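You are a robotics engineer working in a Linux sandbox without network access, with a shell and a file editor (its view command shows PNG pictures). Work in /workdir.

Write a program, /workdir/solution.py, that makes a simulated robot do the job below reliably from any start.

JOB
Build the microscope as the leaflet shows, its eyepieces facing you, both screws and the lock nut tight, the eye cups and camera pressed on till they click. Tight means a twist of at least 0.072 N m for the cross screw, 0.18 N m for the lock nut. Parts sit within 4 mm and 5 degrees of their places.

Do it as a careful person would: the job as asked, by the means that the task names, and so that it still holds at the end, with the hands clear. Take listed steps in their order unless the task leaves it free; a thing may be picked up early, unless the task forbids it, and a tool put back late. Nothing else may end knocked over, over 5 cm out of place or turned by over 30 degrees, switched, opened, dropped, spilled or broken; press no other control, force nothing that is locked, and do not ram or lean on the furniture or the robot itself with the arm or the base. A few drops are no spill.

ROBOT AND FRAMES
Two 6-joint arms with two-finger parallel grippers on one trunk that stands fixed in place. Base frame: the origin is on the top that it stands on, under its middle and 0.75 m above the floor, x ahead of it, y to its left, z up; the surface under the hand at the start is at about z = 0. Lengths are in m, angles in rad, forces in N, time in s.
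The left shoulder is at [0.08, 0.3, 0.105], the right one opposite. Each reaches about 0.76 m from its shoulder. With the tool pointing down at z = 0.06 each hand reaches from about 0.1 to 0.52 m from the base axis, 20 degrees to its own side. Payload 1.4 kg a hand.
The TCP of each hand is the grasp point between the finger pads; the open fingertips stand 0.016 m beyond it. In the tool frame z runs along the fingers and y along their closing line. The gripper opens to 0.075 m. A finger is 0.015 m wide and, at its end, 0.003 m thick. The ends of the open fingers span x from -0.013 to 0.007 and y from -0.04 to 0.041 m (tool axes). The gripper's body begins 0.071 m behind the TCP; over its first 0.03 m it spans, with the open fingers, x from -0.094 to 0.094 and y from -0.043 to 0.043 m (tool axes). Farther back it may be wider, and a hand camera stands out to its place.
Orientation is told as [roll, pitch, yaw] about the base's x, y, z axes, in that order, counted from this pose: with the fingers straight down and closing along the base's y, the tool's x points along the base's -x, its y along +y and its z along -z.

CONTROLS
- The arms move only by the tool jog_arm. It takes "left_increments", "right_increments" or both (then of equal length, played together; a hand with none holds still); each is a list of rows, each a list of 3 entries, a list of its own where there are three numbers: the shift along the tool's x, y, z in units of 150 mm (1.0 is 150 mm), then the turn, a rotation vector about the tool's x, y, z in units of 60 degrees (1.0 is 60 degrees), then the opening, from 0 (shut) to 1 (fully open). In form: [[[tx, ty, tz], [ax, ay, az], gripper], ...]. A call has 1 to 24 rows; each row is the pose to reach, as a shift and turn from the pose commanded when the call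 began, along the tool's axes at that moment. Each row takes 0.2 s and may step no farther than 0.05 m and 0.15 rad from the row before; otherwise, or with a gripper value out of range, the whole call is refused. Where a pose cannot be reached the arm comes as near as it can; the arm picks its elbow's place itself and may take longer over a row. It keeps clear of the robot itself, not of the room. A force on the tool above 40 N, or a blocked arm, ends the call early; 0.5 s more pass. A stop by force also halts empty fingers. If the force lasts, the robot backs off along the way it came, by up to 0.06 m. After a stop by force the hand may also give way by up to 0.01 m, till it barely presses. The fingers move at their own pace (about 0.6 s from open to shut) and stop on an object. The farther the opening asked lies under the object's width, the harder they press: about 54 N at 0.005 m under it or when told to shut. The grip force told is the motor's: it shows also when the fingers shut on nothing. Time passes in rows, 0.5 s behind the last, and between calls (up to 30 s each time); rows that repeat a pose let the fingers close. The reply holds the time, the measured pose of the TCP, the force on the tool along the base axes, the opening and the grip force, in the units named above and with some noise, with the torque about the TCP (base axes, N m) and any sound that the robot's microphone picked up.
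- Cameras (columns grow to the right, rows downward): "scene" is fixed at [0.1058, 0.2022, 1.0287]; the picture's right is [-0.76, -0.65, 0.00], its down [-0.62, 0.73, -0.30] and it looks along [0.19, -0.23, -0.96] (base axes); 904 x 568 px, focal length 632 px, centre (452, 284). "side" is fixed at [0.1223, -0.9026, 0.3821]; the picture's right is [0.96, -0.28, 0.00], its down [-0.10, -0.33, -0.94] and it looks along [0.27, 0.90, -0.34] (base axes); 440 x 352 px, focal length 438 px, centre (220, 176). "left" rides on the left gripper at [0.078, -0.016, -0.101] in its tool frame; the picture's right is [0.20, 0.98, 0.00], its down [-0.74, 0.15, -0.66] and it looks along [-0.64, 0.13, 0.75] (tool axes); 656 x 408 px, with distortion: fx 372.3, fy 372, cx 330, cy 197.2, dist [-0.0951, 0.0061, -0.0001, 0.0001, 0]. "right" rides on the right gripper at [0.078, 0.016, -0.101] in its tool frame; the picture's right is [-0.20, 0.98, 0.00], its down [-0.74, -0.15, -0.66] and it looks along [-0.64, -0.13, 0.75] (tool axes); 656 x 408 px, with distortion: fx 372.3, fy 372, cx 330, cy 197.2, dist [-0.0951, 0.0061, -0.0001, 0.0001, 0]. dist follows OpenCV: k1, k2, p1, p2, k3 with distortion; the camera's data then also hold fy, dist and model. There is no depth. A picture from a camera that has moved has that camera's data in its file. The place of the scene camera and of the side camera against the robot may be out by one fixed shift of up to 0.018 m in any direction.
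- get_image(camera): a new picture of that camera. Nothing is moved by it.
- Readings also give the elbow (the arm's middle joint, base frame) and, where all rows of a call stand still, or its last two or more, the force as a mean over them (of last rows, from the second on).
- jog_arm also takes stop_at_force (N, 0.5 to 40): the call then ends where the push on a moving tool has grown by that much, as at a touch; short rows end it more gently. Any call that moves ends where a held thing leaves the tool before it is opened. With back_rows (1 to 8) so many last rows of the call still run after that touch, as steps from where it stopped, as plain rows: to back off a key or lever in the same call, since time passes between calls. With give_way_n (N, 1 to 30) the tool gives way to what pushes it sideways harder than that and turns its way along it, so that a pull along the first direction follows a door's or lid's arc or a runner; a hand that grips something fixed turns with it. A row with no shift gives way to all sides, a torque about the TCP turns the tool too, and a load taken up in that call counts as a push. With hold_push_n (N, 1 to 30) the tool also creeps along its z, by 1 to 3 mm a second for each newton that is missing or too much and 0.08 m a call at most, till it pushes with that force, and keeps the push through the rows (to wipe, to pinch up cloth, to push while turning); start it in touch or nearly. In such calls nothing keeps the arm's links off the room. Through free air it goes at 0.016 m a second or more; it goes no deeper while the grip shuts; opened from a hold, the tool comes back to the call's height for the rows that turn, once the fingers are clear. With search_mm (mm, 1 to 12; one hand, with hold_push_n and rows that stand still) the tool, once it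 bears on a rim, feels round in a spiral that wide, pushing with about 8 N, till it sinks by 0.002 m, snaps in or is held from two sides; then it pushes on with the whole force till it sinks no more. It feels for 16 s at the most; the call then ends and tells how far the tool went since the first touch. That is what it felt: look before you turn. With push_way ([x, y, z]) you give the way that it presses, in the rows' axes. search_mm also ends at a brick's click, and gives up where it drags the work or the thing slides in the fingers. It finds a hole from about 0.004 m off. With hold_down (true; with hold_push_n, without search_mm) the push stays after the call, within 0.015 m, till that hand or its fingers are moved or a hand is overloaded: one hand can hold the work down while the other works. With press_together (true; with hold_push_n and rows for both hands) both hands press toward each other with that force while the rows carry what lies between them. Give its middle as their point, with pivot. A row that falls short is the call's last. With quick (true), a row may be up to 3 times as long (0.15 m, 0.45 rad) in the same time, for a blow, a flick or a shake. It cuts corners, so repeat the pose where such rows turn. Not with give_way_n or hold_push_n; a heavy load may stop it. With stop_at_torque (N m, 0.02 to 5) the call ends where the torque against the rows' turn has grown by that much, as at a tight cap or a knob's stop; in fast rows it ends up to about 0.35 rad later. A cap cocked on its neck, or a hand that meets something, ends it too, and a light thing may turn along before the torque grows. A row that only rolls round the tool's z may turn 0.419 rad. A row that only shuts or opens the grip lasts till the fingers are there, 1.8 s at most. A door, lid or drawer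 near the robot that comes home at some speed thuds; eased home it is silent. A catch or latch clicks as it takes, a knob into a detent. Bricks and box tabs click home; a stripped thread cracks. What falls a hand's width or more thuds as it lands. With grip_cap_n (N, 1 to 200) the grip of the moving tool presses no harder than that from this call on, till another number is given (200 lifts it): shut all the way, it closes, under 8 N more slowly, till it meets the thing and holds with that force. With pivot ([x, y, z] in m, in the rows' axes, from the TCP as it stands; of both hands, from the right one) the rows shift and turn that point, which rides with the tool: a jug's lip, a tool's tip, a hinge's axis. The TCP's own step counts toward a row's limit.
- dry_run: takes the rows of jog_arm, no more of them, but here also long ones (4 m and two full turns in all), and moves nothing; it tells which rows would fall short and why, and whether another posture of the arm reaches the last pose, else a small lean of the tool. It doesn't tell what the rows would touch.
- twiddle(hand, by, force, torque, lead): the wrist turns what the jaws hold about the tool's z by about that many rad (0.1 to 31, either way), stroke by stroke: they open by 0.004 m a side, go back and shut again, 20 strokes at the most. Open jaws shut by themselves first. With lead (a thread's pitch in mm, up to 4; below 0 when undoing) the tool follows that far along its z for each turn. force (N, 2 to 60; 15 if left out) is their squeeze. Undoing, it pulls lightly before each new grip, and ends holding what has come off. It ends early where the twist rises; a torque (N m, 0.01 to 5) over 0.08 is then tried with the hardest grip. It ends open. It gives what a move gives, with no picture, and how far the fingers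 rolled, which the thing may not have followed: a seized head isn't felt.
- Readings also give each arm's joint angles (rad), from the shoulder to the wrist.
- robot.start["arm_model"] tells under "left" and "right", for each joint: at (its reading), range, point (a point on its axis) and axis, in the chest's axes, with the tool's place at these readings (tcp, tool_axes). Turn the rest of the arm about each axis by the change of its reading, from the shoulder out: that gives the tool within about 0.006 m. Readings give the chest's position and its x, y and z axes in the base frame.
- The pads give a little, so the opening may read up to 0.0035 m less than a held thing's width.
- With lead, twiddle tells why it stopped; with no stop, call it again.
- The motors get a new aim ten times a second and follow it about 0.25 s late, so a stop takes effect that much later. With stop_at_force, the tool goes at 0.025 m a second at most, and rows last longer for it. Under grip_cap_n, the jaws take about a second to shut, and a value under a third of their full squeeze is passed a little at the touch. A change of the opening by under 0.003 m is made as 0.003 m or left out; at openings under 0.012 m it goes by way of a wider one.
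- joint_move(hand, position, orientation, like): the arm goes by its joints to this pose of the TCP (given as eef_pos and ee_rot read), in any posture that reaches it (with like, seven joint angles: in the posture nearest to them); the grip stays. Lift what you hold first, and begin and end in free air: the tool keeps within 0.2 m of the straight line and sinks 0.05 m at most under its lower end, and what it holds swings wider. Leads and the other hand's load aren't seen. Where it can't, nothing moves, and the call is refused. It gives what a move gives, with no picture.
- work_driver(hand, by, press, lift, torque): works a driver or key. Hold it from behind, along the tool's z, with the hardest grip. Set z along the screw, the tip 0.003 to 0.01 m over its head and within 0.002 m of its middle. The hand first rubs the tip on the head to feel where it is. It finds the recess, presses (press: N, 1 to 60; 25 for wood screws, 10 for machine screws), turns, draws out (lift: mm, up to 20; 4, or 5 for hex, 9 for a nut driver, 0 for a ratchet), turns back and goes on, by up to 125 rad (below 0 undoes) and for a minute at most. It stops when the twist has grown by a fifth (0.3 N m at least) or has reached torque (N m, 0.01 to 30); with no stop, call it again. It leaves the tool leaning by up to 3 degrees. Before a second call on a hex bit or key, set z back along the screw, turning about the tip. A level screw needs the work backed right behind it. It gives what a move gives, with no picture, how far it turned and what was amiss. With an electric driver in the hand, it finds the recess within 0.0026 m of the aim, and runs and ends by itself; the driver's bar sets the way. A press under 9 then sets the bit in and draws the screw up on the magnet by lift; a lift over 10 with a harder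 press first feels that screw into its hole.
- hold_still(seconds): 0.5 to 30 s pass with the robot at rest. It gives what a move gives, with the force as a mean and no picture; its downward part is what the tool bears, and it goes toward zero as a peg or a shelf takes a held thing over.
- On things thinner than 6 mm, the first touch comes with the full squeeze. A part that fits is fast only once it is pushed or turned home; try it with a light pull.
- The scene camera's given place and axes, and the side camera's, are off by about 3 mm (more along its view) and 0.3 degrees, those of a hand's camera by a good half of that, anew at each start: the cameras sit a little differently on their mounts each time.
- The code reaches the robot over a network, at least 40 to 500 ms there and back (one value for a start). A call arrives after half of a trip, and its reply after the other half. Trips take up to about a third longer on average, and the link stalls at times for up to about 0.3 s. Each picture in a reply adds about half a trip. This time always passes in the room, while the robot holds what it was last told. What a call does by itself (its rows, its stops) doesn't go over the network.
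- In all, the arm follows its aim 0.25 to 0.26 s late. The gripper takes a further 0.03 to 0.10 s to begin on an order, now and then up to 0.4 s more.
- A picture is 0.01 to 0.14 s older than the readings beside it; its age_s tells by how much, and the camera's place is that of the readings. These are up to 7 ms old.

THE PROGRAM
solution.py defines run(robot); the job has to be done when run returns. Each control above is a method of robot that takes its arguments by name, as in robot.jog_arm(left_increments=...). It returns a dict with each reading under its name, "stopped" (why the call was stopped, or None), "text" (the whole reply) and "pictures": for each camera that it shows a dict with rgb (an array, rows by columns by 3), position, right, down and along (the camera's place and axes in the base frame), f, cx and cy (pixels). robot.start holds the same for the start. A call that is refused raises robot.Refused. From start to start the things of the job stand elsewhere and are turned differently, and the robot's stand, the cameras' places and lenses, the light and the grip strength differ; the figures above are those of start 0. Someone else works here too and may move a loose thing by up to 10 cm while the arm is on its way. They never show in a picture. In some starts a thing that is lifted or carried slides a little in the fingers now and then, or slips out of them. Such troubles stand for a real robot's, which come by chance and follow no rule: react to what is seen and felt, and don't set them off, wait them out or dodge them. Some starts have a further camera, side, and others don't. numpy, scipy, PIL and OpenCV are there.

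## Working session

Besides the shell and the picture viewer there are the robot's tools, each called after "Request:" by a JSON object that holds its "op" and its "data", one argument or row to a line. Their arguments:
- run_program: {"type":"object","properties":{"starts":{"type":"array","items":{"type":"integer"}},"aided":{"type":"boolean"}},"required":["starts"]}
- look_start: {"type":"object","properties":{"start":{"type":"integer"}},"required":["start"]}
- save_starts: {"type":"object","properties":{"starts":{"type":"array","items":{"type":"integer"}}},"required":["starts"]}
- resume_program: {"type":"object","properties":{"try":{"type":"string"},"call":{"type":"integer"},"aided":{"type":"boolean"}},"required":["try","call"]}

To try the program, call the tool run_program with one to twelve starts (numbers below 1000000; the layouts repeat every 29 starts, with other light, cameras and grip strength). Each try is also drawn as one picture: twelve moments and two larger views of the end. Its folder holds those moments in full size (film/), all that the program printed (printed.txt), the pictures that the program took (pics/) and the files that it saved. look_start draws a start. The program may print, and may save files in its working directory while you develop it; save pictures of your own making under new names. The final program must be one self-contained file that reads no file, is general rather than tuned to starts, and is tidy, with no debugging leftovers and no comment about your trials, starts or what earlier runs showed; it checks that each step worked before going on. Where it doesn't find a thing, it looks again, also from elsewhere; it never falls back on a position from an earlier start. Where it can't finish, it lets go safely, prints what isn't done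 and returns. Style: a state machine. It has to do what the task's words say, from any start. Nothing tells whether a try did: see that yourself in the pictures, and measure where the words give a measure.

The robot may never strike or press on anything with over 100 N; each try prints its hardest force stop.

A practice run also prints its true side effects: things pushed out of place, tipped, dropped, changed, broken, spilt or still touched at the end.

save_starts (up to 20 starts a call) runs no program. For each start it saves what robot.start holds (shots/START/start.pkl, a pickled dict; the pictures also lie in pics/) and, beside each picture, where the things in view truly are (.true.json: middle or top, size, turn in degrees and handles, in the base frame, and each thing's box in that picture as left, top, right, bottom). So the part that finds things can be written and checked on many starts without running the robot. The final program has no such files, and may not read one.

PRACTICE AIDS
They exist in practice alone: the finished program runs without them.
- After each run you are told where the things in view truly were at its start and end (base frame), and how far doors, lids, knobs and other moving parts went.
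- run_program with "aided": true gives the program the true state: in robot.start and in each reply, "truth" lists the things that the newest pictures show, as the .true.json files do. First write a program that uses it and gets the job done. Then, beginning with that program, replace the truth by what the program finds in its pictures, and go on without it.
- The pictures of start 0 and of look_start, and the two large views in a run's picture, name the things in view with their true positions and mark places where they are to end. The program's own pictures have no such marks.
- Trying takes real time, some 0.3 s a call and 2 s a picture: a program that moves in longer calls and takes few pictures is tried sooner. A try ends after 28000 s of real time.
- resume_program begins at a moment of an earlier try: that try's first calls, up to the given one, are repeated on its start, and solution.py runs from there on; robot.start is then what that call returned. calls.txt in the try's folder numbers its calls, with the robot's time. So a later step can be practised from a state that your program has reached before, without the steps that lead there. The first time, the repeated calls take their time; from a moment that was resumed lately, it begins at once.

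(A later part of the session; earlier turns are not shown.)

Request:
{"op": "run_program", "data": {
  "starts": [29,30,31,32,33,34,36,44,45,46,47],
  "aided": true
}}

```text
start 29: the program ran to its end; ended at 190 s after 78 calls; force stops 0; side effects: none; picture: runs/063_start29/film.png
truly, at the start (base frame, m): microscope base middle [0.333, -0.063, 0.015], turned -89.0 degrees; stage disc middle [0.175, 0.202, 0.004], turned 153.0 degrees; stage clip middle [0.501, -0.084, 0.009], turned -89.0 degrees; stage clip middle [0.136, 0.104, 0.009], turned 96.0 degrees; upright column middle [0.575, 0.214, 0.089], turned 10.0 degrees; long spacer middle [0.452, 0.286, 0.035], turned -13.0 degrees; ring lamp middle [0.392, 0.11, 0.01], turned 180.0 degrees; short spacer middle [0.544, 0.324, 0.01], turned -137.0 degrees; focus arm middle [0.324, 0.249, 0.025], turned -104.0 degrees; zoom barrel middle [0.485, -0.23, 0.051], turned -99.0 degrees; binocular head middle [0.423, -0.344, 0.031], turned 11.0 degrees; eyepiece middle [0.55, -0.415, 0.022], turned -94.0 degrees; eyepiece middle [0.31, -0.38, 0.022], turned 139.0 degrees; camera tube middle [0.364, -0.206, 0.021], turned -98.0 degrees; lock nut middle [0.273, 0.063, 0.009], turned -175.0 degrees; eye cup middle [0.283, -0.186, 0.008], turned 83.0 degrees
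truly, at the end (base frame, m): microscope base middle [0.333, -0.063, 0.015], turned -89.0 degrees; stage disc middle [0.304, -0.064, 0.022], turned 34.0 degrees; stage clip middle [0.501, -0.084, 0.009], turned -89.0 degrees; stage clip middle [0.136, 0.104, 0.009], turned 96.0 degrees; upright column middle [0.575, 0.214, 0.089], turned 10.0 degrees; long spacer middle [0.452, 0.286, 0.035], turned -13.0 degrees; ring lamp middle [0.392, 0.11, 0.01], turned 180.0 degrees; short spacer middle [0.544, 0.324, 0.01], turned -137.0 degrees; focus arm middle [0.324, 0.249, 0.025], turned -104.0 degrees; zoom barrel middle [0.485, -0.23, 0.051], turned -99.0 degrees; binocular head middle [0.423, -0.344, 0.031], turned 11.0 degrees; eyepiece middle [0.55, -0.415, 0.022], turned -94.0 degrees; eyepiece middle [0.31, -0.38, 0.022], turned 139.0 degrees; camera tube middle [0.364, -0.206, 0.021], turned -98.0 degrees; cross screw middle [0.206, -0.11, 0.004], turned 32.0 degrees; lock nut middle [0.273, 0.063, 0.009], turned -175.0 degrees

start 30: the program ran to its end; ended at 157 s after 81 calls; force stops 0; side effects: none; picture: runs/063_start30/film.png
truly, at the start (base frame, m): microscope base middle [0.361, -0.376, 0.015], turned -92.0 degrees; stage disc middle [0.166, -0.244, 0.004], turned 85.0 degrees; stage clip middle [0.087, -0.442, 0.009], turned -126.0 degrees; stage clip middle [0.15, -0.45, 0.009], turned 165.0 degrees; upright column middle [0.607, -0.025, 0.089], turned -122.0 degrees; long spacer middle [0.137, -0.125, 0.035], turned 121.0 degrees; ring lamp middle [0.422, -0.201, 0.01], turned 177.0 degrees; short spacer middle [0.478, -0.041, 0.01], turned 79.0 degrees; focus arm middle [0.253, -0.194, 0.025], turned -179.0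 degrees; zoom barrel middle [0.471, -0.511, 0.051], turned 90.0 degrees; binocular head middle [0.546, -0.698, 0.031], turned 175.0 degrees; eyepiece middle [0.214, -0.631, 0.022], turned -93.0 degrees; eyepiece middle [0.41, -0.546, 0.022], turned -99.0 degrees; camera tube middle [0.3, -0.55, 0.021], turned 162.0 degrees; cross screw middle [0.517, -0.628, 0.004], turned 10.0 degrees; cross screw middle [0.31, -0.627, 0.004], turned 24.0 degrees
truly, at the end (base frame, m): microscope base middle [0.361, -0.376, 0.015], turned -92.0 degrees; stage disc middle [0.331, -0.376, 0.022], turned -24.0 degrees; stage clip middle [0.087, -0.442, 0.009], turned -126.0 degrees; stage clip middle [0.15, -0.45, 0.009], turned 165.0 degrees; upright column middle [0.607, -0.025, 0.089], turned -122.0 degrees; long spacer middle [0.137, -0.125, 0.035], turned 121.0 degrees; ring lamp middle [0.422, -0.201, 0.01], turned 177.0 degrees; short spacer middle [0.478, -0.041, 0.01], turned 79.0 degrees; focus arm middle [0.253, -0.194, 0.025], turned -179.0 degrees; zoom barrel middle [0.471, -0.511, 0.051], turned 90.0 degrees; binocular head middle [0.546, -0.698, 0.031], turned 175.0 degrees; eyepiece middle [0.214, -0.631, 0.022], turned -93.0 degrees; eyepiece middle [0.41, -0.546, 0.022], turned -99.0 degrees; camera tube middle [0.3, -0.55, 0.021], turned 162.0 degrees; cross screw middle [0.517, -0.628, 0.004], turned 10.0 degrees; cross screw middle [0.31, -0.627, 0.004], turned 24.0 degrees

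start 31: the program ran to its end; ended at 123 s after 67 calls; force stops 0; side effects: none; picture: runs/063_start31/film.png
truly, at the start (base frame, m): microscope base middle [0.368, -0.154, 0.015], turned -90.0 degrees; stage disc middle [0.139, -0.192, 0.004], turned 52.0 degrees; stage clip middle [0.283, -0.38, 0.009], turned 93.0 degrees; stage clip middle [0.242, -0.088, 0.009], turned 93.0 degrees; upright column middle [0.488, 0.021, 0.089], turned -89.0 degrees; long spacer middle [0.51, 0.161, 0.035], turned -71.0 degrees; ring lamp middle [0.401, 0.033, 0.01], turned -178.0 degrees; short spacer middle [0.38, 0.152, 0.01], turned -95.0 degrees; focus arm middle [0.282, 0.158, 0.025], turned 14.0 degrees; zoom barrel middle [0.473, -0.301, 0.051], turned -84.0 degrees; binocular head middle [0.498, -0.427, 0.031], turned -102.0 degrees; eyepiece middle [0.341, -0.317, 0.022], turned 136.0 degrees; eyepiece middle [0.373, -0.395, 0.022], turned -120.0 degrees; camera tube middle [0.24, -0.398, 0.021], turned 77.0 degrees; cross screw middle [0.234, -0.167, 0.004], turned 56.0 degrees; cross screw middle [0.184, -0.072, 0.004], turned 97.0 degrees
truly, at the end (base frame, m): microscope base middle [0.368, -0.154, 0.015], turned -90.0 degrees; stage disc middle [0.337, -0.155, 0.022], turned 66.0 degrees; stage clip middle [0.283, -0.38, 0.009], turned 93.0 degrees; stage clip middle [0.242, -0.088, 0.009], turned 93.0 degrees; upright column middle [0.488, 0.021, 0.089], turned -89.0 degrees; long spacer middle [0.51, 0.161, 0.035], turned -71.0 degrees; ring lamp middle [0.401, 0.033, 0.01], turned -178.0 degrees; short spacer middle [0.38, 0.152, 0.01], turned -95.0 degrees; focus arm middle [0.282, 0.158, 0.025], turned 14.0 degrees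; zoom barrel middle [0.473, -0.301, 0.051], turned -84.0 degrees; binocular head middle [0.498, -0.427, 0.031], turned -102.0 degrees; eyepiece middle [0.341, -0.317, 0.022], turned 136.0 degrees; eyepiece middle [0.373, -0.395, 0.022], turned -120.0 degrees; camera tube middle [0.24, -0.398, 0.021], turned 77.0 degrees; cross screw middle [0.234, -0.167, 0.004], turned 56.0 degrees; cross screw middle [0.184, -0.072, 0.004], turned 97.0 degrees

start 32: the program ran to its end; ended at 113 s after 58 calls; force stops 0; side effects: none; picture: runs/063_start32/film.png
truly, at the start (base frame, m): microscope base middle [0.388, -0.411, 0.015], turned -89.0 degrees; stage disc middle [0.17, -0.297, 0.004], turned 13.0 degrees; stage clip middle [0.16, -0.217, 0.009], turned -175.0 degrees; stage clip middle [0.248, -0.411, 0.009], turned -48.0 degrees; upright column middle [0.28, -0.13, 0.089], turned 171.0 degrees; long spacer middle [0.481, -0.148, 0.035], turned 158.0 degrees; ring lamp middle [0.392, -0.19, 0.01], turned 180.0 degrees; short spacer middle [0.307, -0.242, 0.01], turned 119.0 degrees; focus arm middle [0.366, -0.034, 0.025], turned 92.0 degrees; zoom barrel middle [0.451, -0.562, 0.051], turned 102.0 degrees; binocular head middle [0.459, -0.66, 0.031], turned -88.0 degrees; eyepiece middle [0.484, -0.263, 0.022], turned 35.0 degrees; eyepiece middle [0.244, -0.621, 0.022], turned 145.0 degrees; camera tube middle [0.329, -0.602, 0.021], turned 30.0 degrees; cross screw middle [0.309, -0.671, 0.004], turned -39.0 degrees; cross screw middle [0.377, -0.581, 0.004], turned 171.0 degrees
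truly, at the end (base frame, m): microscope base middle [0.388, -0.411, 0.015], turned -89.0 degrees; stage disc middle [0.359, -0.411, 0.022], turned 43.0 degrees; stage clip middle [0.16, -0.217, 0.009], turned -175.0 degrees; stage clip middle [0.248, -0.411, 0.009], turned -48.0 degrees; upright column middle [0.28, -0.13, 0.089], turned 171.0 degrees; long spacer middle [0.481, -0.148, 0.035], turned 158.0 degrees; ring lamp middle [0.392, -0.19, 0.01], turned 180.0 degrees; short spacer middle [0.307, -0.242, 0.01], turned 119.0 degrees; focus arm middle [0.366, -0.034, 0.025], turned 92.0 degrees; zoom barrel middle [0.451, -0.562, 0.051], turned 102.0 degrees; binocular head middle [0.459, -0.66, 0.031], turned -88.0 degrees; eyepiece middle [0.484, -0.263, 0.022], turned 35.0 degrees; eyepiece middle [0.244, -0.621, 0.022], turned 145.0 degrees; camera tube middle [0.329, -0.602, 0.021], turned 30.0 degrees; cross screw middle [0.309, -0.671, 0.004], turned -39.0 degrees; cross screw middle [0.377, -0.581, 0.004], turned 171.0 degrees

start 33: the program ran to its end; ended at 152 s after 62 calls; force stops 0; side effects: none; picture: runs/063_start33/film.png
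truly, at the start (base frame, m): microscope base middle [0.365, -0.095, 0.015], turned -91.0 degrees; stage disc middle [0.155, 0.11, 0.004], turned 94.0 degrees; stage clip middle [0.193, 0.0, 0.009], turned -21.0 degrees; stage clip middle [0.145, -0.111, 0.009], turned 16.0 degrees; upright column middle [0.489, 0.126, 0.089], turned 88.0 degrees; long spacer middle [0.64, 0.157, 0.035], turned 70.0 degrees; ring lamp middle [0.372, 0.089, 0.01], turned 176.0 degrees; short spacer middle [0.36, 0.221, 0.01], turned 125.0 degrees; focus arm middle [0.264, 0.225, 0.025], turned 178.0 degrees; zoom barrel middle [0.422, -0.247, 0.051], turned -51.0 degrees; binocular head middle [0.517, -0.391, 0.031], turned -51.0 degrees; eyepiece middle [0.218, -0.065, 0.022], turned 22.0 degrees; eyepiece middle [0.153, -0.228, 0.022], turned 8.0 degrees; camera tube middle [0.362, -0.33, 0.021], turned 101.0 degrees; cross screw middle [0.242, 0.019, 0.004], turned 48.0 degrees; cross screw middle [0.311, -0.277, 0.004], turned 161.0 degrees
truly, at the end (base frame, m): microscope base middle [0.365, -0.095, 0.015], turned -91.0 degrees; stage disc middle [0.335, -0.095, 0.022], turned 62.0 degrees; stage clip middle [0.193, 0.0, 0.009], turned -21.0 degrees; stage clip middle [0.145, -0.111, 0.009], turned 16.0 degrees; upright column middle [0.489, 0.126, 0.089], turned 88.0 degrees; long spacer middle [0.64, 0.157, 0.035], turned 70.0 degrees; ring lamp middle [0.395, 0.109, 0.01], turned 176.0 degrees; short spacer middle [0.36, 0.221, 0.01], turned 125.0 degrees; focus arm middle [0.264, 0.225, 0.025], turned 178.0 degrees; zoom barrel middle [0.422, -0.247, 0.051], turned -51.0 degrees; binocular head middle [0.517, -0.391, 0.031], turned -51.0 degrees; eyepiece middle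 [0.218, -0.065, 0.022], turned 22.0 degrees; eyepiece middle [0.153, -0.228, 0.022], turned 8.0 degrees; camera tube middle [0.362, -0.33, 0.021], turned 101.0 degrees; cross screw middle [0.242, 0.019, 0.004], turned 48.0 degrees; cross screw middle [0.311, -0.277, 0.004], turned 161.0 degrees

start 34: the program ran to its end; ended at 124 s after 64 calls; force stops 0; side effects: none; picture: runs/063_start34/film.png
truly, at the start (base frame, m): microscope base middle [0.399, -0.387, 0.015], turned -99.0 degrees; stage disc middle [0.128, -0.097, 0.004], turned 169.0 degrees; stage clip middle [0.144, -0.347, 0.009], turned -34.0 degrees; stage clip middle [0.134, -0.258, 0.009], turned 33.0 degrees; upright column middle [0.485, -0.096, 0.089], turned -107.0 degrees; long spacer middle [0.598, 0.021, 0.035], turned -110.0 degrees; ring lamp middle [0.392, -0.19, 0.01], turned 180.0 degrees; short spacer middle [0.567, -0.116, 0.01], turned -110.0 degrees; focus arm middle [0.297, -0.099, 0.025], turned 178.0 degrees; zoom barrel middle [0.238, -0.331, 0.051], turned -64.0 degrees; binocular head middle [0.536, -0.677, 0.031], turned -113.0 degrees; eyepiece middle [0.25, -0.254, 0.022], turned -78.0 degrees; eyepiece middle [0.293, -0.549, 0.022], turned 89.0 degrees; camera tube middle [0.248, -0.604, 0.021], turned 75.0 degrees; cross screw middle [0.482, -0.579, 0.004], turned 90.0 degrees; cross screw middle [0.29, -0.509, 0.004], turned 4.0 degrees
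truly, at the end (base frame, m): microscope base middle [0.399, -0.387, 0.015], turned -99.0 degrees; stage disc middle [0.369, -0.383, 0.022], turned 70.0 degrees; stage clip middle [0.144, -0.347, 0.009], turned -34.0 degrees; stage clip middle [0.134, -0.258, 0.009], turned 33.0 degrees; upright column middle [0.485, -0.096, 0.089], turned -107.0 degrees; long spacer middle [0.598, 0.021, 0.035], turned -110.0 degrees; ring lamp middle [0.392, -0.19, 0.01], turned 180.0 degrees; short spacer middle [0.567, -0.116, 0.01], turned -110.0 degrees; focus arm middle [0.297, -0.099, 0.025], turned 178.0 degrees; zoom barrel middle [0.238, -0.331, 0.051], turned -64.0 degrees; binocular head middle [0.536, -0.677, 0.031], turned -113.0 degrees; eyepiece middle [0.25, -0.254, 0.022], turned -78.0 degrees; eyepiece middle [0.293, -0.549, 0.022], turned 89.0 degrees; camera tube middle [0.248, -0.604, 0.021], turned 75.0 degrees; cross screw middle [0.482, -0.579, 0.004], turned 90.0 degrees; cross screw middle [0.29, -0.509, 0.004], turned 4.0 degrees

start 36: the program ran to its end; ended at 184 s after 85 calls; force stops 0; side effects: none; picture: runs/063_start36/film.png
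truly, at the start (base frame, m): microscope base middle [0.399, -0.287, 0.015], turned -1.0 degrees; stage disc middle [0.187, -0.151, 0.004], turned -175.0 degrees; stage clip middle [0.263, -0.502, 0.009], turned 22.0 degrees; stage clip middle [0.264, -0.57, 0.009], turned 125.0 degrees; upright column middle [0.483, -0.125, 0.089], turned -108.0 degrees; long spacer middle [0.134, -0.029, 0.035], turned 86.0 degrees; ring lamp middle [0.491, 0.08, 0.01], turned -179.0 degrees; short spacer middle [0.625, 0.035, 0.01], turned 115.0 degrees; focus arm middle [0.326, -0.002, 0.025], turned -171.0 degrees; zoom barrel middle [0.483, -0.446, 0.051], turned 100.0 degrees; binocular head middle [0.428, -0.553, 0.031], turned 16.0 degrees; eyepiece middle [0.324, -0.133, 0.022], turned -114.0 degrees; eyepiece middle [0.335, -0.563, 0.022], turned 64.0 degrees; camera tube middle [0.279, -0.443, 0.021], turned 160.0 degrees; cross screw middle [0.217, -0.465, 0.004], turned 21.0 degrees; cross screw middle [0.426, -0.452, 0.004], turned -70.0 degrees
truly, at the end (base frame, m): microscope base middle [0.399, -0.287, 0.015], turned -1.0 degrees; stage disc middle [0.398, -0.317, 0.022], turned 124.0 degrees; stage clip middle [0.263, -0.502, 0.009], turned 22.0 degrees; stage clip middle [0.264, -0.57, 0.009], turned 125.0 degrees; upright column middle [0.483, -0.125, 0.089], turned -108.0 degrees; long spacer middle [0.134, -0.029, 0.035], turned 86.0 degrees; ring lamp middle [0.491, 0.08, 0.01], turned -179.0 degrees; short spacer middle [0.625, 0.035, 0.01], turned 115.0 degrees; focus arm middle [0.326, -0.002, 0.025], turned -171.0 degrees; zoom barrel middle [0.483, -0.446, 0.051], turned 100.0 degrees; binocular head middle [0.428, -0.553, 0.031], turned 16.0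 degrees; eyepiece middle [0.324, -0.133, 0.022], turned -114.0 degrees; eyepiece middle [0.335, -0.563, 0.022], turned 64.0 degrees; camera tube middle [0.279, -0.443, 0.021], turned 160.0 degrees; cross screw middle [0.217, -0.465, 0.004], turned 21.0 degrees; cross screw middle [0.426, -0.452, 0.004], turned -70.0 degrees

start 44: the program ran to its end; ended at 113 s after 51 calls; force stops 0; side effects: none; picture: runs/063_start44/film.png
truly, at the start (base frame, m): microscope base middle [0.362, -0.39, 0.015], turned -90.0 degrees; stage disc middle [0.169, -0.223, 0.004], turned -6.0 degrees; stage clip middle [0.241, -0.266, 0.009], turned 95.0 degrees; stage clip middle [0.422, -0.289, 0.009], turned 179.0 degrees; upright column middle [0.496, -0.248, 0.089], turned -89.0 degrees; long spacer middle [0.537, -0.118, 0.035], turned -80.0 degrees; ring lamp middle [0.392, -0.19, 0.01], turned 180.0 degrees; short spacer middle [0.302, -0.107, 0.01], turned -156.0 degrees; focus arm middle [0.615, -0.002, 0.025], turned 114.0 degrees; zoom barrel middle [0.289, -0.545, 0.051], turned -176.0 degrees; binocular head middle [0.441, -0.653, 0.031], turned -108.0 degrees; eyepiece middle [0.435, -0.556, 0.022], turned 41.0 degrees; eyepiece middle [0.225, -0.399, 0.022], turned -27.0 degrees; camera tube middle [0.373, -0.549, 0.021], turned 35.0 degrees; cross screw middle [0.163, -0.633, 0.004], turned -32.0 degrees; cross screw middle [0.125, -0.538, 0.004], turned -175.0 degrees
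truly, at the end (base frame, m): microscope base middle [0.362, -0.39, 0.015], turned -90.0 degrees; stage disc middle [0.332, -0.389, 0.022], turned -22.0 degrees; stage clip middle [0.241, -0.266, 0.009], turned 95.0 degrees; stage clip middle [0.422, -0.289, 0.009], turned 179.0 degrees; upright column middle [0.496, -0.248, 0.089], turned -89.0 degrees; long spacer middle [0.537, -0.118, 0.035], turned -80.0 degrees; ring lamp middle [0.392, -0.19, 0.01], turned 180.0 degrees; short spacer middle [0.302, -0.107, 0.01], turned -156.0 degrees; focus arm middle [0.615, -0.002, 0.025], turned 114.0 degrees; zoom barrel middle [0.289, -0.545, 0.051], turned -176.0 degrees; binocular head middle [0.441, -0.653, 0.031], turned -108.0 degrees; eyepiece middle [0.435, -0.556, 0.022], turned 41.0 degrees; eyepiece middle [0.225, -0.399, 0.022], turned -27.0 degrees; camera tube middle [0.373, -0.549, 0.021], turned 35.0 degrees; cross screw middle [0.163, -0.633, 0.004], turned -32.0 degrees; cross screw middle [0.125, -0.538, 0.004], turned -175.0 degrees

start 45: the program ran to its end; ended at 131 s after 65 calls; force stops 0; side effects: none; picture: runs/063_start45/film.png
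truly, at the start (base frame, m): microscope base middle [0.341, -0.09, 0.015], turned -97.0 degrees; stage disc middle [0.2, 0.103, 0.004], turned 178.0 degrees; stage clip middle [0.271, 0.041, 0.009], turned 20.0 degrees; stage clip middle [0.504, -0.025, 0.009], turned 105.0 degrees; upright column middle [0.164, -0.005, 0.089], turned 101.0 degrees; long spacer middle [0.532, 0.234, 0.035], turned -99.0 degrees; ring lamp middle [0.413, 0.108, 0.01], turned -167.0 degrees; short spacer middle [0.544, 0.327, 0.01], turned 94.0 degrees; focus arm middle [0.295, 0.23, 0.025], turned -177.0 degrees; zoom barrel middle [0.477, -0.23, 0.051], turned -90.0 degrees; binocular head middle [0.469, -0.331, 0.031], turned -93.0 degrees; eyepiece middle [0.199, -0.382, 0.022], turned -24.0 degrees; eyepiece middle [0.497, -0.15, 0.022], turned -106.0 degrees; camera tube middle [0.379, -0.374, 0.021], turned -136.0 degrees; cross screw middle [0.118, -0.133, 0.004], turned -41.0 degrees; cross screw middle [0.299, -0.347, 0.004], turned 65.0 degrees
truly, at the end (base frame, m): microscope base middle [0.341, -0.09, 0.015], turned -97.0 degrees; stage disc middle [0.312, -0.087, 0.022], turned -159.0 degrees; stage clip middle [0.271, 0.041, 0.009], turned 20.0 degrees; stage clip middle [0.504, -0.025, 0.009], turned 105.0 degrees; upright column middle [0.164, -0.005, 0.089], turned 101.0 degrees; long spacer middle [0.532, 0.234, 0.035], turned -99.0 degrees; ring lamp middle [0.413, 0.108, 0.01], turned -167.0 degrees; short spacer middle [0.544, 0.327, 0.01], turned 94.0 degrees; focus arm middle [0.295, 0.23, 0.025], turned -177.0 degrees; zoom barrel middle [0.477, -0.23, 0.051], turned -90.0 degrees; binocular head middle [0.469, -0.331, 0.031], turned -93.0 degrees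; eyepiece middle [0.199, -0.382, 0.022], turned -24.0 degrees; eyepiece middle [0.497, -0.15, 0.022], turned -106.0 degrees; camera tube middle [0.379, -0.374, 0.021], turned -136.0 degrees; cross screw middle [0.118, -0.133, 0.004], turned -41.0 degrees; cross screw middle [0.299, -0.347, 0.004], turned 65.0 degrees

start 46: the program ran to its end; ended at 218 s after 99 calls; force stops 0; side effects: none; picture: runs/063_start46/film.png
truly, at the start (base frame, m): microscope base middle [0.362, -0.49, 0.015], turned -90.0 degrees; stage disc middle [0.196, -0.291, 0.004], turned 1.0 degrees; stage clip middle [0.2, -0.362, 0.009], turned -134.0 degrees; stage clip middle [0.222, -0.464, 0.009], turned -84.0 degrees; upright column middle [0.475, -0.218, 0.089], turned 0.0 degrees; long spacer middle [0.649, -0.213, 0.035], turned -177.0 degrees; ring lamp middle [0.394, -0.325, 0.01], turned -108.0 degrees; short spacer middle [0.517, -0.131, 0.01], turned -118.0 degrees; focus arm middle [0.359, -0.138, 0.025], turned -99.0 degrees; zoom barrel middle [0.478, -0.63, 0.051], turned -84.0 degrees; binocular head middle [0.466, -0.745, 0.031], turned -90.0 degrees; eyepiece middle [0.387, -0.645, 0.022], turned -65.0 degrees; eyepiece middle [0.086, -0.589, 0.022], turned -127.0 degrees; camera tube middle [0.157, -0.62, 0.021], turned -101.0 degrees; cross screw middle [0.296, -0.599, 0.004], turned 142.0 degrees; cross screw middle [0.497, -0.56, 0.004], turned -43.0 degrees
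truly, at the end (base frame, m): microscope base middle [0.362, -0.49, 0.015], turned -90.0 degrees; stage disc middle [0.332, -0.49, 0.022], turned -14.0 degrees; stage clip middle [0.2, -0.362, 0.009], turned -134.0 degrees; stage clip middle [0.222, -0.464, 0.009], turned -84.0 degrees; upright column middle [0.475, -0.218, 0.089], turned 0.0 degrees; long spacer middle [0.649, -0.213, 0.035], turned -177.0 degrees; ring lamp middle [0.394, -0.325, 0.01], turned -108.0 degrees; short spacer middle [0.517, -0.131, 0.01], turned -118.0 degrees; focus arm middle [0.359, -0.138, 0.025], turned -99.0 degrees; zoom barrel middle [0.478, -0.63, 0.051], turned -84.0 degrees; binocular head middle [0.466, -0.745, 0.031], turned -90.0 degrees; eyepiece middle [0.387, -0.645, 0.022], turned -65.0 degrees; eyepiece middle [0.086, -0.589, 0.022], turned -127.0 degrees; camera tube middle [0.157, -0.62, 0.021], turned -101.0 degrees; cross screw middle [0.296, -0.599, 0.004], turned 142.0 degrees; cross screw middle [0.497, -0.56, 0.004], turned -43.0 degrees

start 47: the program ran to its end; ended at 116 s after 57 calls; force stops 0; side effects: none; picture: runs/063_start47/film.png
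truly, at the start (base frame, m): microscope base middle [0.404, -0.386, 0.015], turned 0.0 degrees; stage disc middle [0.084, -0.133, 0.004], turned -143.0 degrees; stage clip middle [0.164, -0.38, 0.009], turned -149.0 degrees; stage clip middle [0.144, -0.311, 0.009], turned 146.0 degrees; upright column middle [0.476, -0.051, 0.089], turned 85.0 degrees; long spacer middle [0.568, -0.106, 0.035], turned 41.0 degrees; ring lamp middle [0.383, -0.164, 0.01], turned -178.0 degrees; short spacer middle [0.208, -0.298, 0.01], turned 53.0 degrees; focus arm middle [0.261, -0.094, 0.025], turned 174.0 degrees; zoom barrel middle [0.483, -0.567, 0.051], turned -104.0 degrees; binocular head middle [0.587, -0.69, 0.031], turned 59.0 degrees; eyepiece middle [0.34, -0.542, 0.022], turned 28.0 degrees; eyepiece middle [0.278, -0.565, 0.022], turned -134.0 degrees; camera tube middle [0.475, -0.64, 0.021], turned 98.0 degrees; cross screw middle [0.428, -0.631, 0.004], turned 32.0 degrees; cross screw middle [0.149, -0.47, 0.004], turned 14.0 degrees
truly, at the end (base frame, m): microscope base middle [0.404, -0.386, 0.015], turned 0.0 degrees; stage disc middle [0.404, -0.416, 0.022], turned 127.0 degrees; stage clip middle [0.164, -0.38, 0.009], turned -149.0 degrees; stage clip middle [0.144, -0.311, 0.009], turned 146.0 degrees; upright column middle [0.476, -0.051, 0.089], turned 85.0 degrees; long spacer middle [0.568, -0.106, 0.035], turned 41.0 degrees; ring lamp middle [0.383, -0.164, 0.01], turned -178.0 degrees; short spacer middle [0.208, -0.298, 0.01], turned 53.0 degrees; focus arm middle [0.261, -0.094, 0.025], turned 174.0 degrees; zoom barrel middle [0.483, -0.567, 0.051], turned -104.0 degrees; binocular head middle [0.587, -0.69, 0.031], turned 59.0 degrees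; eyepiece middle [0.34, -0.542, 0.022], turned 28.0 degrees; eyepiece middle [0.278, -0.565, 0.022], turned -134.0 degrees; camera tube middle [0.475, -0.64, 0.021], turned 98.0 degrees; cross screw middle [0.428, -0.631, 0.004], turned 32.0 degrees; cross screw middle [0.149, -0.47, 0.004], turned 14.0 degrees
```

Request:
{"op": "run_program", "data": {
  "starts": [48,49,50,51,52,53,54,55,56,57],
  "aided": true
}}

```text
start 48: the program ran to its end; ended at 99 s after 55 calls; force stops 0; side effects: none; picture: runs/064_start48/film.png
truly, at the start (base frame, m): microscope base middle [0.379, -0.497, 0.015], turned -88.0 degrees; stage disc middle [0.2, -0.353, 0.004], turned -74.0 degrees; stage clip middle [0.237, -0.453, 0.009], turned -88.0 degrees; stage clip middle [0.279, -0.644, 0.009], turned -20.0 degrees; upright column middle [0.491, -0.337, 0.089], turned -89.0 degrees; long spacer middle [0.595, -0.181, 0.035], turned -44.0 degrees; ring lamp middle [0.4, -0.246, 0.01], turned -175.0 degrees; short spacer middle [0.439, -0.122, 0.01], turned -116.0 degrees; focus arm middle [0.227, -0.128, 0.025], turned 87.0 degrees; zoom barrel middle [0.226, -0.758, 0.051], turned 79.0 degrees; binocular head middle [0.47, -0.733, 0.031], turned -97.0 degrees; eyepiece middle [0.317, -0.713, 0.022], turned 139.0 degrees; eyepiece middle [0.488, -0.619, 0.022], turned -92.0 degrees; camera tube middle [0.562, -0.756, 0.021], turned 148.0 degrees; cross screw middle [0.361, -0.372, 0.004], turned 153.0 degrees; lock nut middle [0.252, -0.237, 0.009], turned -128.0 degrees
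truly, at the end (base frame, m): microscope base middle [0.379, -0.497, 0.015], turned -88.0 degrees; stage disc middle [0.349, -0.498, 0.022], turned -57.0 degrees; stage clip middle [0.237, -0.453, 0.009], turned -88.0 degrees; upright column middle [0.491, -0.337, 0.089], turned -89.0 degrees; long spacer middle [0.595, -0.181, 0.035], turned -44.0 degrees; ring lamp middle [0.4, -0.246, 0.01], turned -175.0 degrees; short spacer middle [0.439, -0.122, 0.01], turned -116.0 degrees; focus arm middle [0.227, -0.128, 0.025], turned 87.0 degrees; zoom barrel middle [0.226, -0.758, 0.051], turned 79.0 degrees; binocular head middle [0.47, -0.733, 0.031], turned -97.0 degrees; eyepiece middle [0.317, -0.713, 0.022], turned 139.0 degrees; eyepiece middle [0.488, -0.619, 0.022], turned -92.0 degrees; camera tube middle [0.562, -0.756, 0.021], turned 148.0 degrees; cross screw middle [0.361, -0.372, 0.004], turned 153.0 degrees; lock nut middle [0.252, -0.237, 0.009], turned -128.0 degrees; eye cup middle [0.368, -0.618, 0.008], turned -160.0 degrees

start 49: the program ran to its end; ended at 115 s after 59 calls; force stops 0; side effects: none; picture: runs/064_start49/film.png
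truly, at the start (base frame, m): microscope base middle [0.362, -0.49, 0.015], turned -90.0 degrees; stage disc middle [0.224, -0.342, 0.004], turned 130.0 degrees; stage clip middle [0.497, -0.492, 0.009], turned -27.0 degrees; stage clip middle [0.095, -0.5, 0.009], turned 131.0 degrees; upright column middle [0.498, -0.187, 0.089], turned -34.0 degrees; long spacer middle [0.491, -0.297, 0.035], turned 136.0 degrees; ring lamp middle [0.392, -0.29, 0.01], turned 180.0 degrees; short spacer middle [0.363, -0.152, 0.01], turned -120.0 degrees; focus arm middle [0.184, -0.192, 0.025], turned -3.0 degrees; zoom barrel middle [0.334, -0.776, 0.051], turned 1.0 degrees; binocular head middle [0.507, -0.803, 0.031], turned 21.0 degrees; eyepiece middle [0.314, -0.333, 0.022], turned 70.0 degrees; eyepiece middle [0.072, -0.587, 0.022], turned 18.0 degrees; camera tube middle [0.136, -0.642, 0.021], turned -97.0 degrees; cross screw middle [0.246, -0.424, 0.004], turned -70.0 degrees; cross screw middle [0.455, -0.674, 0.004], turned -57.0 degrees
truly, at the end (base frame, m): microscope base middle [0.362, -0.49, 0.015], turned -90.0 degrees; stage disc middle [0.332, -0.489, 0.022], turned 115.0 degrees; stage clip middle [0.497, -0.492, 0.009], turned -27.0 degrees; stage clip middle [0.095, -0.5, 0.009], turned 131.0 degrees; upright column middle [0.498, -0.187, 0.089], turned -34.0 degrees; long spacer middle [0.491, -0.297, 0.035], turned 136.0 degrees; ring lamp middle [0.392, -0.29, 0.01], turned 180.0 degrees; short spacer middle [0.363, -0.152, 0.01], turned -120.0 degrees; focus arm middle [0.184, -0.192, 0.025], turned -3.0 degrees; zoom barrel middle [0.334, -0.776, 0.051], turned 1.0 degrees; binocular head middle [0.507, -0.803, 0.031], turned 21.0 degrees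; eyepiece middle [0.314, -0.333, 0.022], turned 70.0 degrees; eyepiece middle [0.072, -0.587, 0.022], turned 18.0 degrees; camera tube middle [0.136, -0.642, 0.021], turned -97.0 degrees; cross screw middle [0.246, -0.424, 0.004], turned -70.0 degrees; cross screw middle [0.455, -0.674, 0.004], turned -57.0 degrees

start 50: the program ran to its end; ended at 121 s after 55 calls; force stops 0; side effects: none; picture: runs/064_start50/film.png
truly, at the start (base frame, m): microscope base middle [0.362, -0.39, 0.015], turned -90.0 degrees; stage disc middle [0.213, -0.428, 0.004], turned 92.0 degrees; stage clip middle [0.144, -0.378, 0.009], turned -113.0 degrees; stage clip middle [0.17, -0.154, 0.009], turned 177.0 degrees; upright column middle [0.486, -0.199, 0.089], turned -95.0 degrees; long spacer middle [0.241, -0.179, 0.035], turned 60.0 degrees; ring lamp middle [0.342, -0.207, 0.01], turned -170.0 degrees; short spacer middle [0.483, 0.01, 0.01], turned -48.0 degrees; focus arm middle [0.364, -0.031, 0.025], turned 86.0 degrees; zoom barrel middle [0.486, -0.59, 0.051], turned 98.0 degrees; binocular head middle [0.372, -0.645, 0.031], turned 65.0 degrees; eyepiece middle [0.119, -0.53, 0.022], turned 81.0 degrees; eyepiece middle [0.347, -0.54, 0.022], turned -27.0 degrees; camera tube middle [0.29, -0.515, 0.021], turned -34.0 degrees; cross screw middle [0.157, -0.274, 0.004], turned 154.0 degrees; lock nut middle [0.156, -0.228, 0.009], turned -32.0 degrees
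truly, at the end (base frame, m): microscope base middle [0.362, -0.39, 0.015], turned -90.0 degrees; stage disc middle [0.332, -0.39, 0.022], turned 108.0 degrees; stage clip middle [0.144, -0.378, 0.009], turned -113.0 degrees; stage clip middle [0.17, -0.154, 0.009], turned 177.0 degrees; upright column middle [0.486, -0.199, 0.089], turned -95.0 degrees; long spacer middle [0.241, -0.179, 0.035], turned 60.0 degrees; ring lamp middle [0.342, -0.207, 0.01], turned -170.0 degrees; short spacer middle [0.483, 0.01, 0.01], turned -48.0 degrees; focus arm middle [0.364, -0.031, 0.025], turned 86.0 degrees; zoom barrel middle [0.486, -0.59, 0.051], turned 98.0 degrees; binocular head middle [0.372, -0.645, 0.031], turned 65.0 degrees; eyepiece middle [0.119, -0.53, 0.022], turned 81.0 degrees; eyepiece middle [0.347, -0.54, 0.022], turned -27.0 degrees; camera tube middle [0.29, -0.515, 0.021], turned -34.0 degrees; cross screw middle [0.157, -0.274, 0.004], turned 154.0 degrees; lock nut middle [0.156, -0.228, 0.009], turned -32.0 degrees

start 51: the program ran to its end; ended at 113 s after 51 calls; force stops 0; side effects: none; picture: runs/064_start51/film.png
truly, at the start (base frame, m): microscope base middle [0.397, -0.075, 0.015], turned -81.0 degrees; stage disc middle [0.255, 0.086, 0.004], turned -90.0 degrees; stage clip middle [0.102, 0.064, 0.009], turned 78.0 degrees; stage clip middle [0.35, -0.364, 0.009], turned -93.0 degrees; upright column middle [0.478, 0.104, 0.089], turned 98.0 degrees; long spacer middle [0.216, 0.179, 0.035], turned -141.0 degrees; ring lamp middle [0.392, 0.11, 0.01], turned 180.0 degrees; short spacer middle [0.416, 0.275, 0.01], turned 157.0 degrees; focus arm middle [0.305, 0.205, 0.025], turned 180.0 degrees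; zoom barrel middle [0.425, -0.238, 0.051], turned 163.0 degrees; binocular head middle [0.578, -0.379, 0.031], turned 105.0 degrees; eyepiece middle [0.236, -0.093, 0.022], turned 127.0 degrees; eyepiece middle [0.414, -0.342, 0.022], turned -120.0 degrees; camera tube middle [0.355, -0.28, 0.021], turned 162.0 degrees; cross screw middle [0.194, -0.379, 0.004], turned 125.0 degrees; cross screw middle [0.35, -0.22, 0.004], turned -101.0 degrees
truly, at the end (base frame, m): microscope base middle [0.397, -0.075, 0.015], turned -81.0 degrees; stage disc middle [0.367, -0.08, 0.022], turned -36.0 degrees; stage clip middle [0.102, 0.064, 0.009], turned 78.0 degrees; stage clip middle [0.35, -0.364, 0.009], turned -93.0 degrees; upright column middle [0.478, 0.104, 0.089], turned 98.0 degrees; long spacer middle [0.216, 0.179, 0.035], turned -141.0 degrees; ring lamp middle [0.392, 0.11, 0.01], turned 180.0 degrees; short spacer middle [0.416, 0.275, 0.01], turned 157.0 degrees; focus arm middle [0.305, 0.205, 0.025], turned 180.0 degrees; zoom barrel middle [0.425, -0.238, 0.051], turned 163.0 degrees; binocular head middle [0.578, -0.379, 0.031], turned 105.0 degrees; eyepiece middle [0.236, -0.093, 0.022], turned 127.0 degrees; eyepiece middle [0.414, -0.342, 0.022], turned -120.0 degrees; camera tube middle [0.355, -0.28, 0.021], turned 162.0 degrees; cross screw middle [0.194, -0.379, 0.004], turned 125.0 degrees; lock nut middle [0.108, -0.027, 0.009], turned 52.0 degrees

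start 52: the program ran to its end; ended at 134 s after 65 calls; force stops 0; side effects: none; picture: runs/064_start52/film.png
truly, at the start (base frame, m): microscope base middle [0.392, -0.076, 0.015], turned 87.0 degrees; stage disc middle [0.161, -0.093, 0.004], turned 43.0 degrees; stage clip middle [0.417, 0.111, 0.009], turned 86.0 degrees; stage clip middle [0.145, -0.158, 0.009], turned -178.0 degrees; upright column middle [0.589, 0.196, 0.089], turned -180.0 degrees; long spacer middle [0.529, 0.317, 0.035], turned 148.0 degrees; ring lamp middle [0.31, 0.122, 0.01], turned 176.0 degrees; short spacer middle [0.498, 0.149, 0.01], turned -169.0 degrees; focus arm middle [0.302, 0.264, 0.025], turned -87.0 degrees; zoom barrel middle [0.464, -0.221, 0.051], turned -118.0 degrees; binocular head middle [0.579, -0.42, 0.031], turned 89.0 degrees; eyepiece middle [0.431, -0.394, 0.022], turned 89.0 degrees; eyepiece middle [0.285, -0.29, 0.022], turned -64.0 degrees; camera tube middle [0.225, -0.337, 0.021], turned -64.0 degrees; cross screw middle [0.235, 0.032, 0.004], turned -50.0 degrees; cross screw middle [0.241, -0.087, 0.004], turned 159.0 degrees
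truly, at the end (base frame, m): microscope base middle [0.392, -0.076, 0.015], turned 87.0 degrees; stage disc middle [0.423, -0.077, 0.022], turned 70.0 degrees; stage clip middle [0.417, 0.111, 0.009], turned 86.0 degrees; stage clip middle [0.145, -0.158, 0.009], turned -178.0 degrees; upright column middle [0.589, 0.196, 0.089], turned -180.0 degrees; long spacer middle [0.529, 0.317, 0.035], turned 148.0 degrees; ring lamp middle [0.31, 0.122, 0.01], turned 176.0 degrees; short spacer middle [0.498, 0.149, 0.01], turned -169.0 degrees; focus arm middle [0.302, 0.264, 0.025], turned -87.0 degrees; zoom barrel middle [0.464, -0.221, 0.051], turned -118.0 degrees; binocular head middle [0.579, -0.42, 0.031], turned 89.0 degrees; eyepiece middle [0.431, -0.394, 0.022], turned 89.0 degrees; eyepiece middle [0.285, -0.29, 0.022], turned -64.0 degrees; camera tube middle [0.225, -0.337, 0.021], turned -64.0 degrees; cross screw middle [0.235, 0.032, 0.004], turned -50.0 degrees; cross screw middle [0.241, -0.087, 0.004], turned 159.0 degrees

start 53: the program ran to its end; ended at 176 s after 86 calls; force stops 0; side effects: none; picture: runs/064_start53/film.png
truly, at the start (base frame, m): microscope base middle [0.362, -0.19, 0.015], turned -90.0 degrees; stage disc middle [0.227, -0.006, 0.004], turned 163.0 degrees; stage clip middle [0.159, -0.067, 0.009], turned -96.0 degrees; stage clip middle [0.203, -0.192, 0.009], turned -21.0 degrees; upright column middle [0.553, 0.146, 0.089], turned 73.0 degrees; long spacer middle [0.456, 0.027, 0.035], turned -86.0 degrees; ring lamp middle [0.345, -0.013, 0.01], turned 171.0 degrees; short spacer middle [0.144, 0.044, 0.01], turned 62.0 degrees; focus arm middle [0.369, 0.161, 0.025], turned 76.0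 degrees; zoom barrel middle [0.458, -0.324, 0.051], turned -73.0 degrees; binocular head middle [0.585, -0.512, 0.031], turned -40.0 degrees; eyepiece middle [0.312, -0.312, 0.022], turned -97.0 degrees; eyepiece middle [0.462, -0.036, 0.022], turned -161.0 degrees; camera tube middle [0.282, -0.364, 0.021], turned -40.0 degrees; cross screw middle [0.381, -0.295, 0.004], turned -57.0 degrees; cross screw middle [0.2, -0.449, 0.004], turned 171.0 degrees
truly, at the end (base frame, m): microscope base middle [0.362, -0.19, 0.015], turned -90.0 degrees; stage disc middle [0.332, -0.19, 0.022], turned 118.0 degrees; stage clip middle [0.159, -0.067, 0.009], turned -96.0 degrees; stage clip middle [0.203, -0.192, 0.009], turned -21.0 degrees; upright column middle [0.553, 0.146, 0.089], turned 73.0 degrees; long spacer middle [0.456, 0.027, 0.035], turned -86.0 degrees; ring lamp middle [0.345, -0.013, 0.01], turned 171.0 degrees; short spacer middle [0.144, 0.044, 0.01], turned 62.0 degrees; focus arm middle [0.369, 0.161, 0.025], turned 76.0 degrees; zoom barrel middle [0.458, -0.324, 0.051], turned -73.0 degrees; binocular head middle [0.585, -0.512, 0.031], turned -40.0 degrees; eyepiece middle [0.312, -0.312, 0.022], turned -97.0 degrees; eyepiece middle [0.462, -0.036, 0.022], turned -161.0 degrees; camera tube middle [0.282, -0.364, 0.021], turned -40.0 degrees; cross screw middle [0.381, -0.295, 0.004], turned -57.0 degrees; cross screw middle [0.2, -0.449, 0.004], turned 171.0 degrees

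start 54: the program ran to its end; ended at 179 s after 69 calls; force stops 0; side effects: none; picture: runs/064_start54/film.png
truly, at the start (base frame, m): microscope base middle [0.356, -0.069, 0.015], turned -94.0 degrees; stage disc middle [0.116, 0.023, 0.004], turned -109.0 degrees; stage clip middle [0.187, 0.112, 0.009], turned 100.0 degrees; stage clip middle [0.331, -0.286, 0.009], turned 16.0 degrees; upright column middle [0.477, 0.075, 0.089], turned -90.0 degrees; long spacer middle [0.224, 0.191, 0.035], turned 131.0 degrees; ring lamp middle [0.392, 0.11, 0.01], turned 180.0 degrees; short spacer middle [0.546, 0.17, 0.01], turned 99.0 degrees; focus arm middle [0.575, 0.286, 0.025], turned 24.0 degrees; zoom barrel middle [0.463, -0.219, 0.051], turned 167.0 degrees; binocular head middle [0.495, -0.375, 0.031], turned -88.0 degrees; eyepiece middle [0.164, -0.157, 0.022], turned 129.0 degrees; eyepiece middle [0.276, -0.195, 0.022], turned -177.0 degrees; camera tube middle [0.291, -0.341, 0.021], turned 109.0 degrees; cross screw middle [0.321, 0.089, 0.004], turned 68.0 degrees; cross screw middle [0.149, 0.159, 0.004], turned 155.0 degrees
truly, at the end (base frame, m): microscope base middle [0.356, -0.069, 0.015], turned -94.0 degrees; stage disc middle [0.326, -0.067, 0.022], turned -144.0 degrees; stage clip middle [0.187, 0.112, 0.009], turned 100.0 degrees; upright column middle [0.477, 0.075, 0.089], turned -90.0 degrees; long spacer middle [0.224, 0.191, 0.035], turned 131.0 degrees; ring lamp middle [0.392, 0.11, 0.01], turned 180.0 degrees; short spacer middle [0.546, 0.17, 0.01], turned 99.0 degrees; focus arm middle [0.575, 0.286, 0.025], turned 24.0 degrees; zoom barrel middle [0.463, -0.219, 0.051], turned 167.0 degrees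; binocular head middle [0.495, -0.375, 0.031], turned -88.0 degrees; eyepiece middle [0.164, -0.157, 0.022], turned 129.0 degrees; eyepiece middle [0.276, -0.195, 0.022], turned -177.0 degrees; camera tube middle [0.291, -0.341, 0.021], turned 109.0 degrees; cross screw middle [0.321, 0.089, 0.004], turned 68.0 degrees; cross screw middle [0.149, 0.159, 0.004], turned 155.0 degrees; lock nut middle [0.401, 0.261, 0.009], turned -10.0 degrees

start 55: the program ran to its end; ended at 160 s after 69 calls; force stops 0; side effects: none; picture: runs/064_start55/film.png
truly, at the start (base frame, m): microscope base middle [0.406, -0.078, 0.015], turned -83.0 degrees; stage disc middle [0.165, 0.166, 0.004], turned -124.0 degrees; stage clip middle [0.165, 0.051, 0.009], turned -139.0 degrees; stage clip middle [0.219, 0.009, 0.009], turned 60.0 degrees; upright column middle [0.554, 0.183, 0.089], turned -118.0 degrees; long spacer middle [0.625, 0.282, 0.035], turned 152.0 degrees; ring lamp middle [0.392, 0.11, 0.01], turned 180.0 degrees; short spacer middle [0.454, 0.25, 0.01], turned 87.0 degrees; focus arm middle [0.307, 0.188, 0.025], turned 180.0 degrees; zoom barrel middle [0.473, -0.221, 0.051], turned -93.0 degrees; binocular head middle [0.449, -0.336, 0.031], turned -87.0 degrees; eyepiece middle [0.084, -0.077, 0.022], turned -96.0 degrees; eyepiece middle [0.595, -0.414, 0.022], turned 74.0 degrees; camera tube middle [0.284, -0.225, 0.021], turned 156.0 degrees; cross screw middle [0.156, -0.235, 0.004], turned 127.0 degrees; cross screw middle [0.415, -0.263, 0.004], turned -100.0 degrees
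truly, at the end (base frame, m): microscope base middle [0.406, -0.078, 0.015], turned -83.0 degrees; stage disc middle [0.375, -0.081, 0.022], turned -57.0 degrees; stage clip middle [0.165, 0.051, 0.009], turned -139.0 degrees; stage clip middle [0.219, 0.009, 0.009], turned 60.0 degrees; upright column middle [0.554, 0.183, 0.089], turned -118.0 degrees; long spacer middle [0.625, 0.282, 0.035], turned 152.0 degrees; ring lamp middle [0.392, 0.11, 0.01], turned 180.0 degrees; short spacer middle [0.454, 0.25, 0.01], turned 87.0 degrees; focus arm middle [0.307, 0.188, 0.025], turned 180.0 degrees; zoom barrel middle [0.473, -0.221, 0.051], turned -93.0 degrees; binocular head middle [0.449, -0.336, 0.031], turned -87.0 degrees; eyepiece middle [0.084, -0.077, 0.022], turned -96.0 degrees; eyepiece middle [0.595, -0.414, 0.022], turned 74.0 degrees; camera tube middle [0.284, -0.225, 0.021], turned 156.0 degrees; cross screw middle [0.156, -0.235, 0.004], turned 127.0 degrees; lock nut middle [0.479, 0.092, 0.009], turned 118.0 degrees

start 56: the program ran to its end; ended at 228 s after 93 calls; force stops 0; side effects: none; picture: runs/064_start56/film.png
truly, at the start (base frame, m): microscope base middle [0.378, -0.268, 0.015], turned -92.0 degrees; stage disc middle [0.174, 0.021, 0.004], turned 128.0 degrees; stage clip middle [0.279, -0.158, 0.009], turned 178.0 degrees; stage clip middle [0.11, -0.449, 0.009], turned -147.0 degrees; upright column middle [0.485, -0.122, 0.089], turned -101.0 degrees; long spacer middle [0.164, -0.184, 0.035], turned 43.0 degrees; ring lamp middle [0.388, -0.041, 0.01], turned -179.0 degrees; short spacer middle [0.654, -0.006, 0.01], turned 88.0 degrees; focus arm middle [0.278, -0.014, 0.025], turned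 -170.0 degrees; zoom barrel middle [0.468, -0.489, 0.051], turned 94.0 degrees; binocular head middle [0.57, -0.612, 0.031], turned 63.0 degrees; eyepiece middle [0.247, -0.479, 0.022], turned 112.0 degrees; eyepiece middle [0.344, -0.538, 0.022], turned 129.0 degrees; camera tube middle [0.304, -0.418, 0.021], turned -114.0 degrees; cross screw middle [0.241, -0.327, 0.004], turned -168.0 degrees; cross screw middle [0.28, -0.548, 0.004], turned 113.0 degrees
truly, at the end (base frame, m): microscope base middle [0.378, -0.268, 0.015], turned -92.0 degrees; stage disc middle [0.349, -0.267, 0.022], turned 66.0 degrees; stage clip middle [0.279, -0.158, 0.009], turned 178.0 degrees; stage clip middle [0.11, -0.449, 0.009], turned -147.0 degrees; upright column middle [0.485, -0.122, 0.089], turned -101.0 degrees; long spacer middle [0.164, -0.184, 0.035], turned 43.0 degrees; ring lamp middle [0.388, -0.041, 0.01], turned -179.0 degrees; short spacer middle [0.654, -0.006, 0.01], turned 88.0 degrees; focus arm middle [0.278, -0.014, 0.025], turned -170.0 degrees; zoom barrel middle [0.468, -0.489, 0.051], turned 94.0 degrees; binocular head middle [0.57, -0.612, 0.031], turned 63.0 degrees; eyepiece middle [0.247, -0.479, 0.022], turned 112.0 degrees; eyepiece middle [0.344, -0.538, 0.022], turned 129.0 degrees; camera tube middle [0.304, -0.418, 0.021], turned -114.0 degrees; cross screw middle [0.241, -0.327, 0.004], turned -168.0 degrees; cross screw middle [0.28, -0.548, 0.004], turned 113.0 degrees

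start 57: the program ran to its end; ended at 109 s after 50 calls; force stops 0; side effects: none; picture: runs/064_start57/film.png
truly, at the start (base frame, m): microscope base middle [0.389, -0.368, 0.015], turned -91.0 degrees; stage disc middle [0.224, -0.288, 0.004], turned -8.0 degrees; stage clip middle [0.137, -0.103, 0.009], turned 29.0 degrees; stage clip middle [0.142, -0.407, 0.009], turned 154.0 degrees; upright column middle [0.481, -0.186, 0.089], turned -83.0 degrees; long spacer middle [0.561, -0.128, 0.035], turned -164.0 degrees; ring lamp middle [0.392, -0.19, 0.01], turned 180.0 degrees; short spacer middle [0.397, -0.041, 0.01], turned 176.0 degrees; focus arm middle [0.307, -0.112, 0.025], turned 180.0 degrees; zoom barrel middle [0.466, -0.515, 0.051], turned -104.0 degrees; binocular head middle [0.613, -0.696, 0.031], turned 79.0 degrees; eyepiece middle [0.428, -0.645, 0.022], turned 177.0 degrees; eyepiece middle [0.08, -0.523, 0.022], turned -90.0 degrees; camera tube middle [0.393, -0.529, 0.021], turned -151.0 degrees; cross screw middle [0.11, -0.569, 0.004], turned 55.0 degrees; lock nut middle [0.139, -0.24, 0.009], turned 79.0 degrees
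truly, at the end (base frame, m): microscope base middle [0.389, -0.368, 0.015], turned -91.0 degrees; stage disc middle [0.359, -0.367, 0.022], turned -10.0 degrees; stage clip middle [0.137, -0.103, 0.009], turned 29.0 degrees; stage clip middle [0.142, -0.407, 0.009], turned 154.0 degrees; upright column middle [0.481, -0.186, 0.089], turned -83.0 degrees; long spacer middle [0.561, -0.128, 0.035], turned -164.0 degrees; ring lamp middle [0.392, -0.19, 0.01], turned 180.0 degrees; short spacer middle [0.397, -0.041, 0.01], turned 176.0 degrees; focus arm middle [0.307, -0.112, 0.025], turned 180.0 degrees; zoom barrel middle [0.466, -0.515, 0.051], turned -104.0 degrees; binocular head middle [0.613, -0.696, 0.031], turned 79.0 degrees; eyepiece middle [0.428, -0.645, 0.022], turned 177.0 degrees; eyepiece middle [0.08, -0.523, 0.022], turned -90.0 degrees; camera tube middle [0.393, -0.529, 0.021], turned -151.0 degrees; cross screw middle [0.309, -0.236, 0.004], turned 90.0 degrees; lock nut middle [0.139, -0.24, 0.009], turned 79.0 degrees
```

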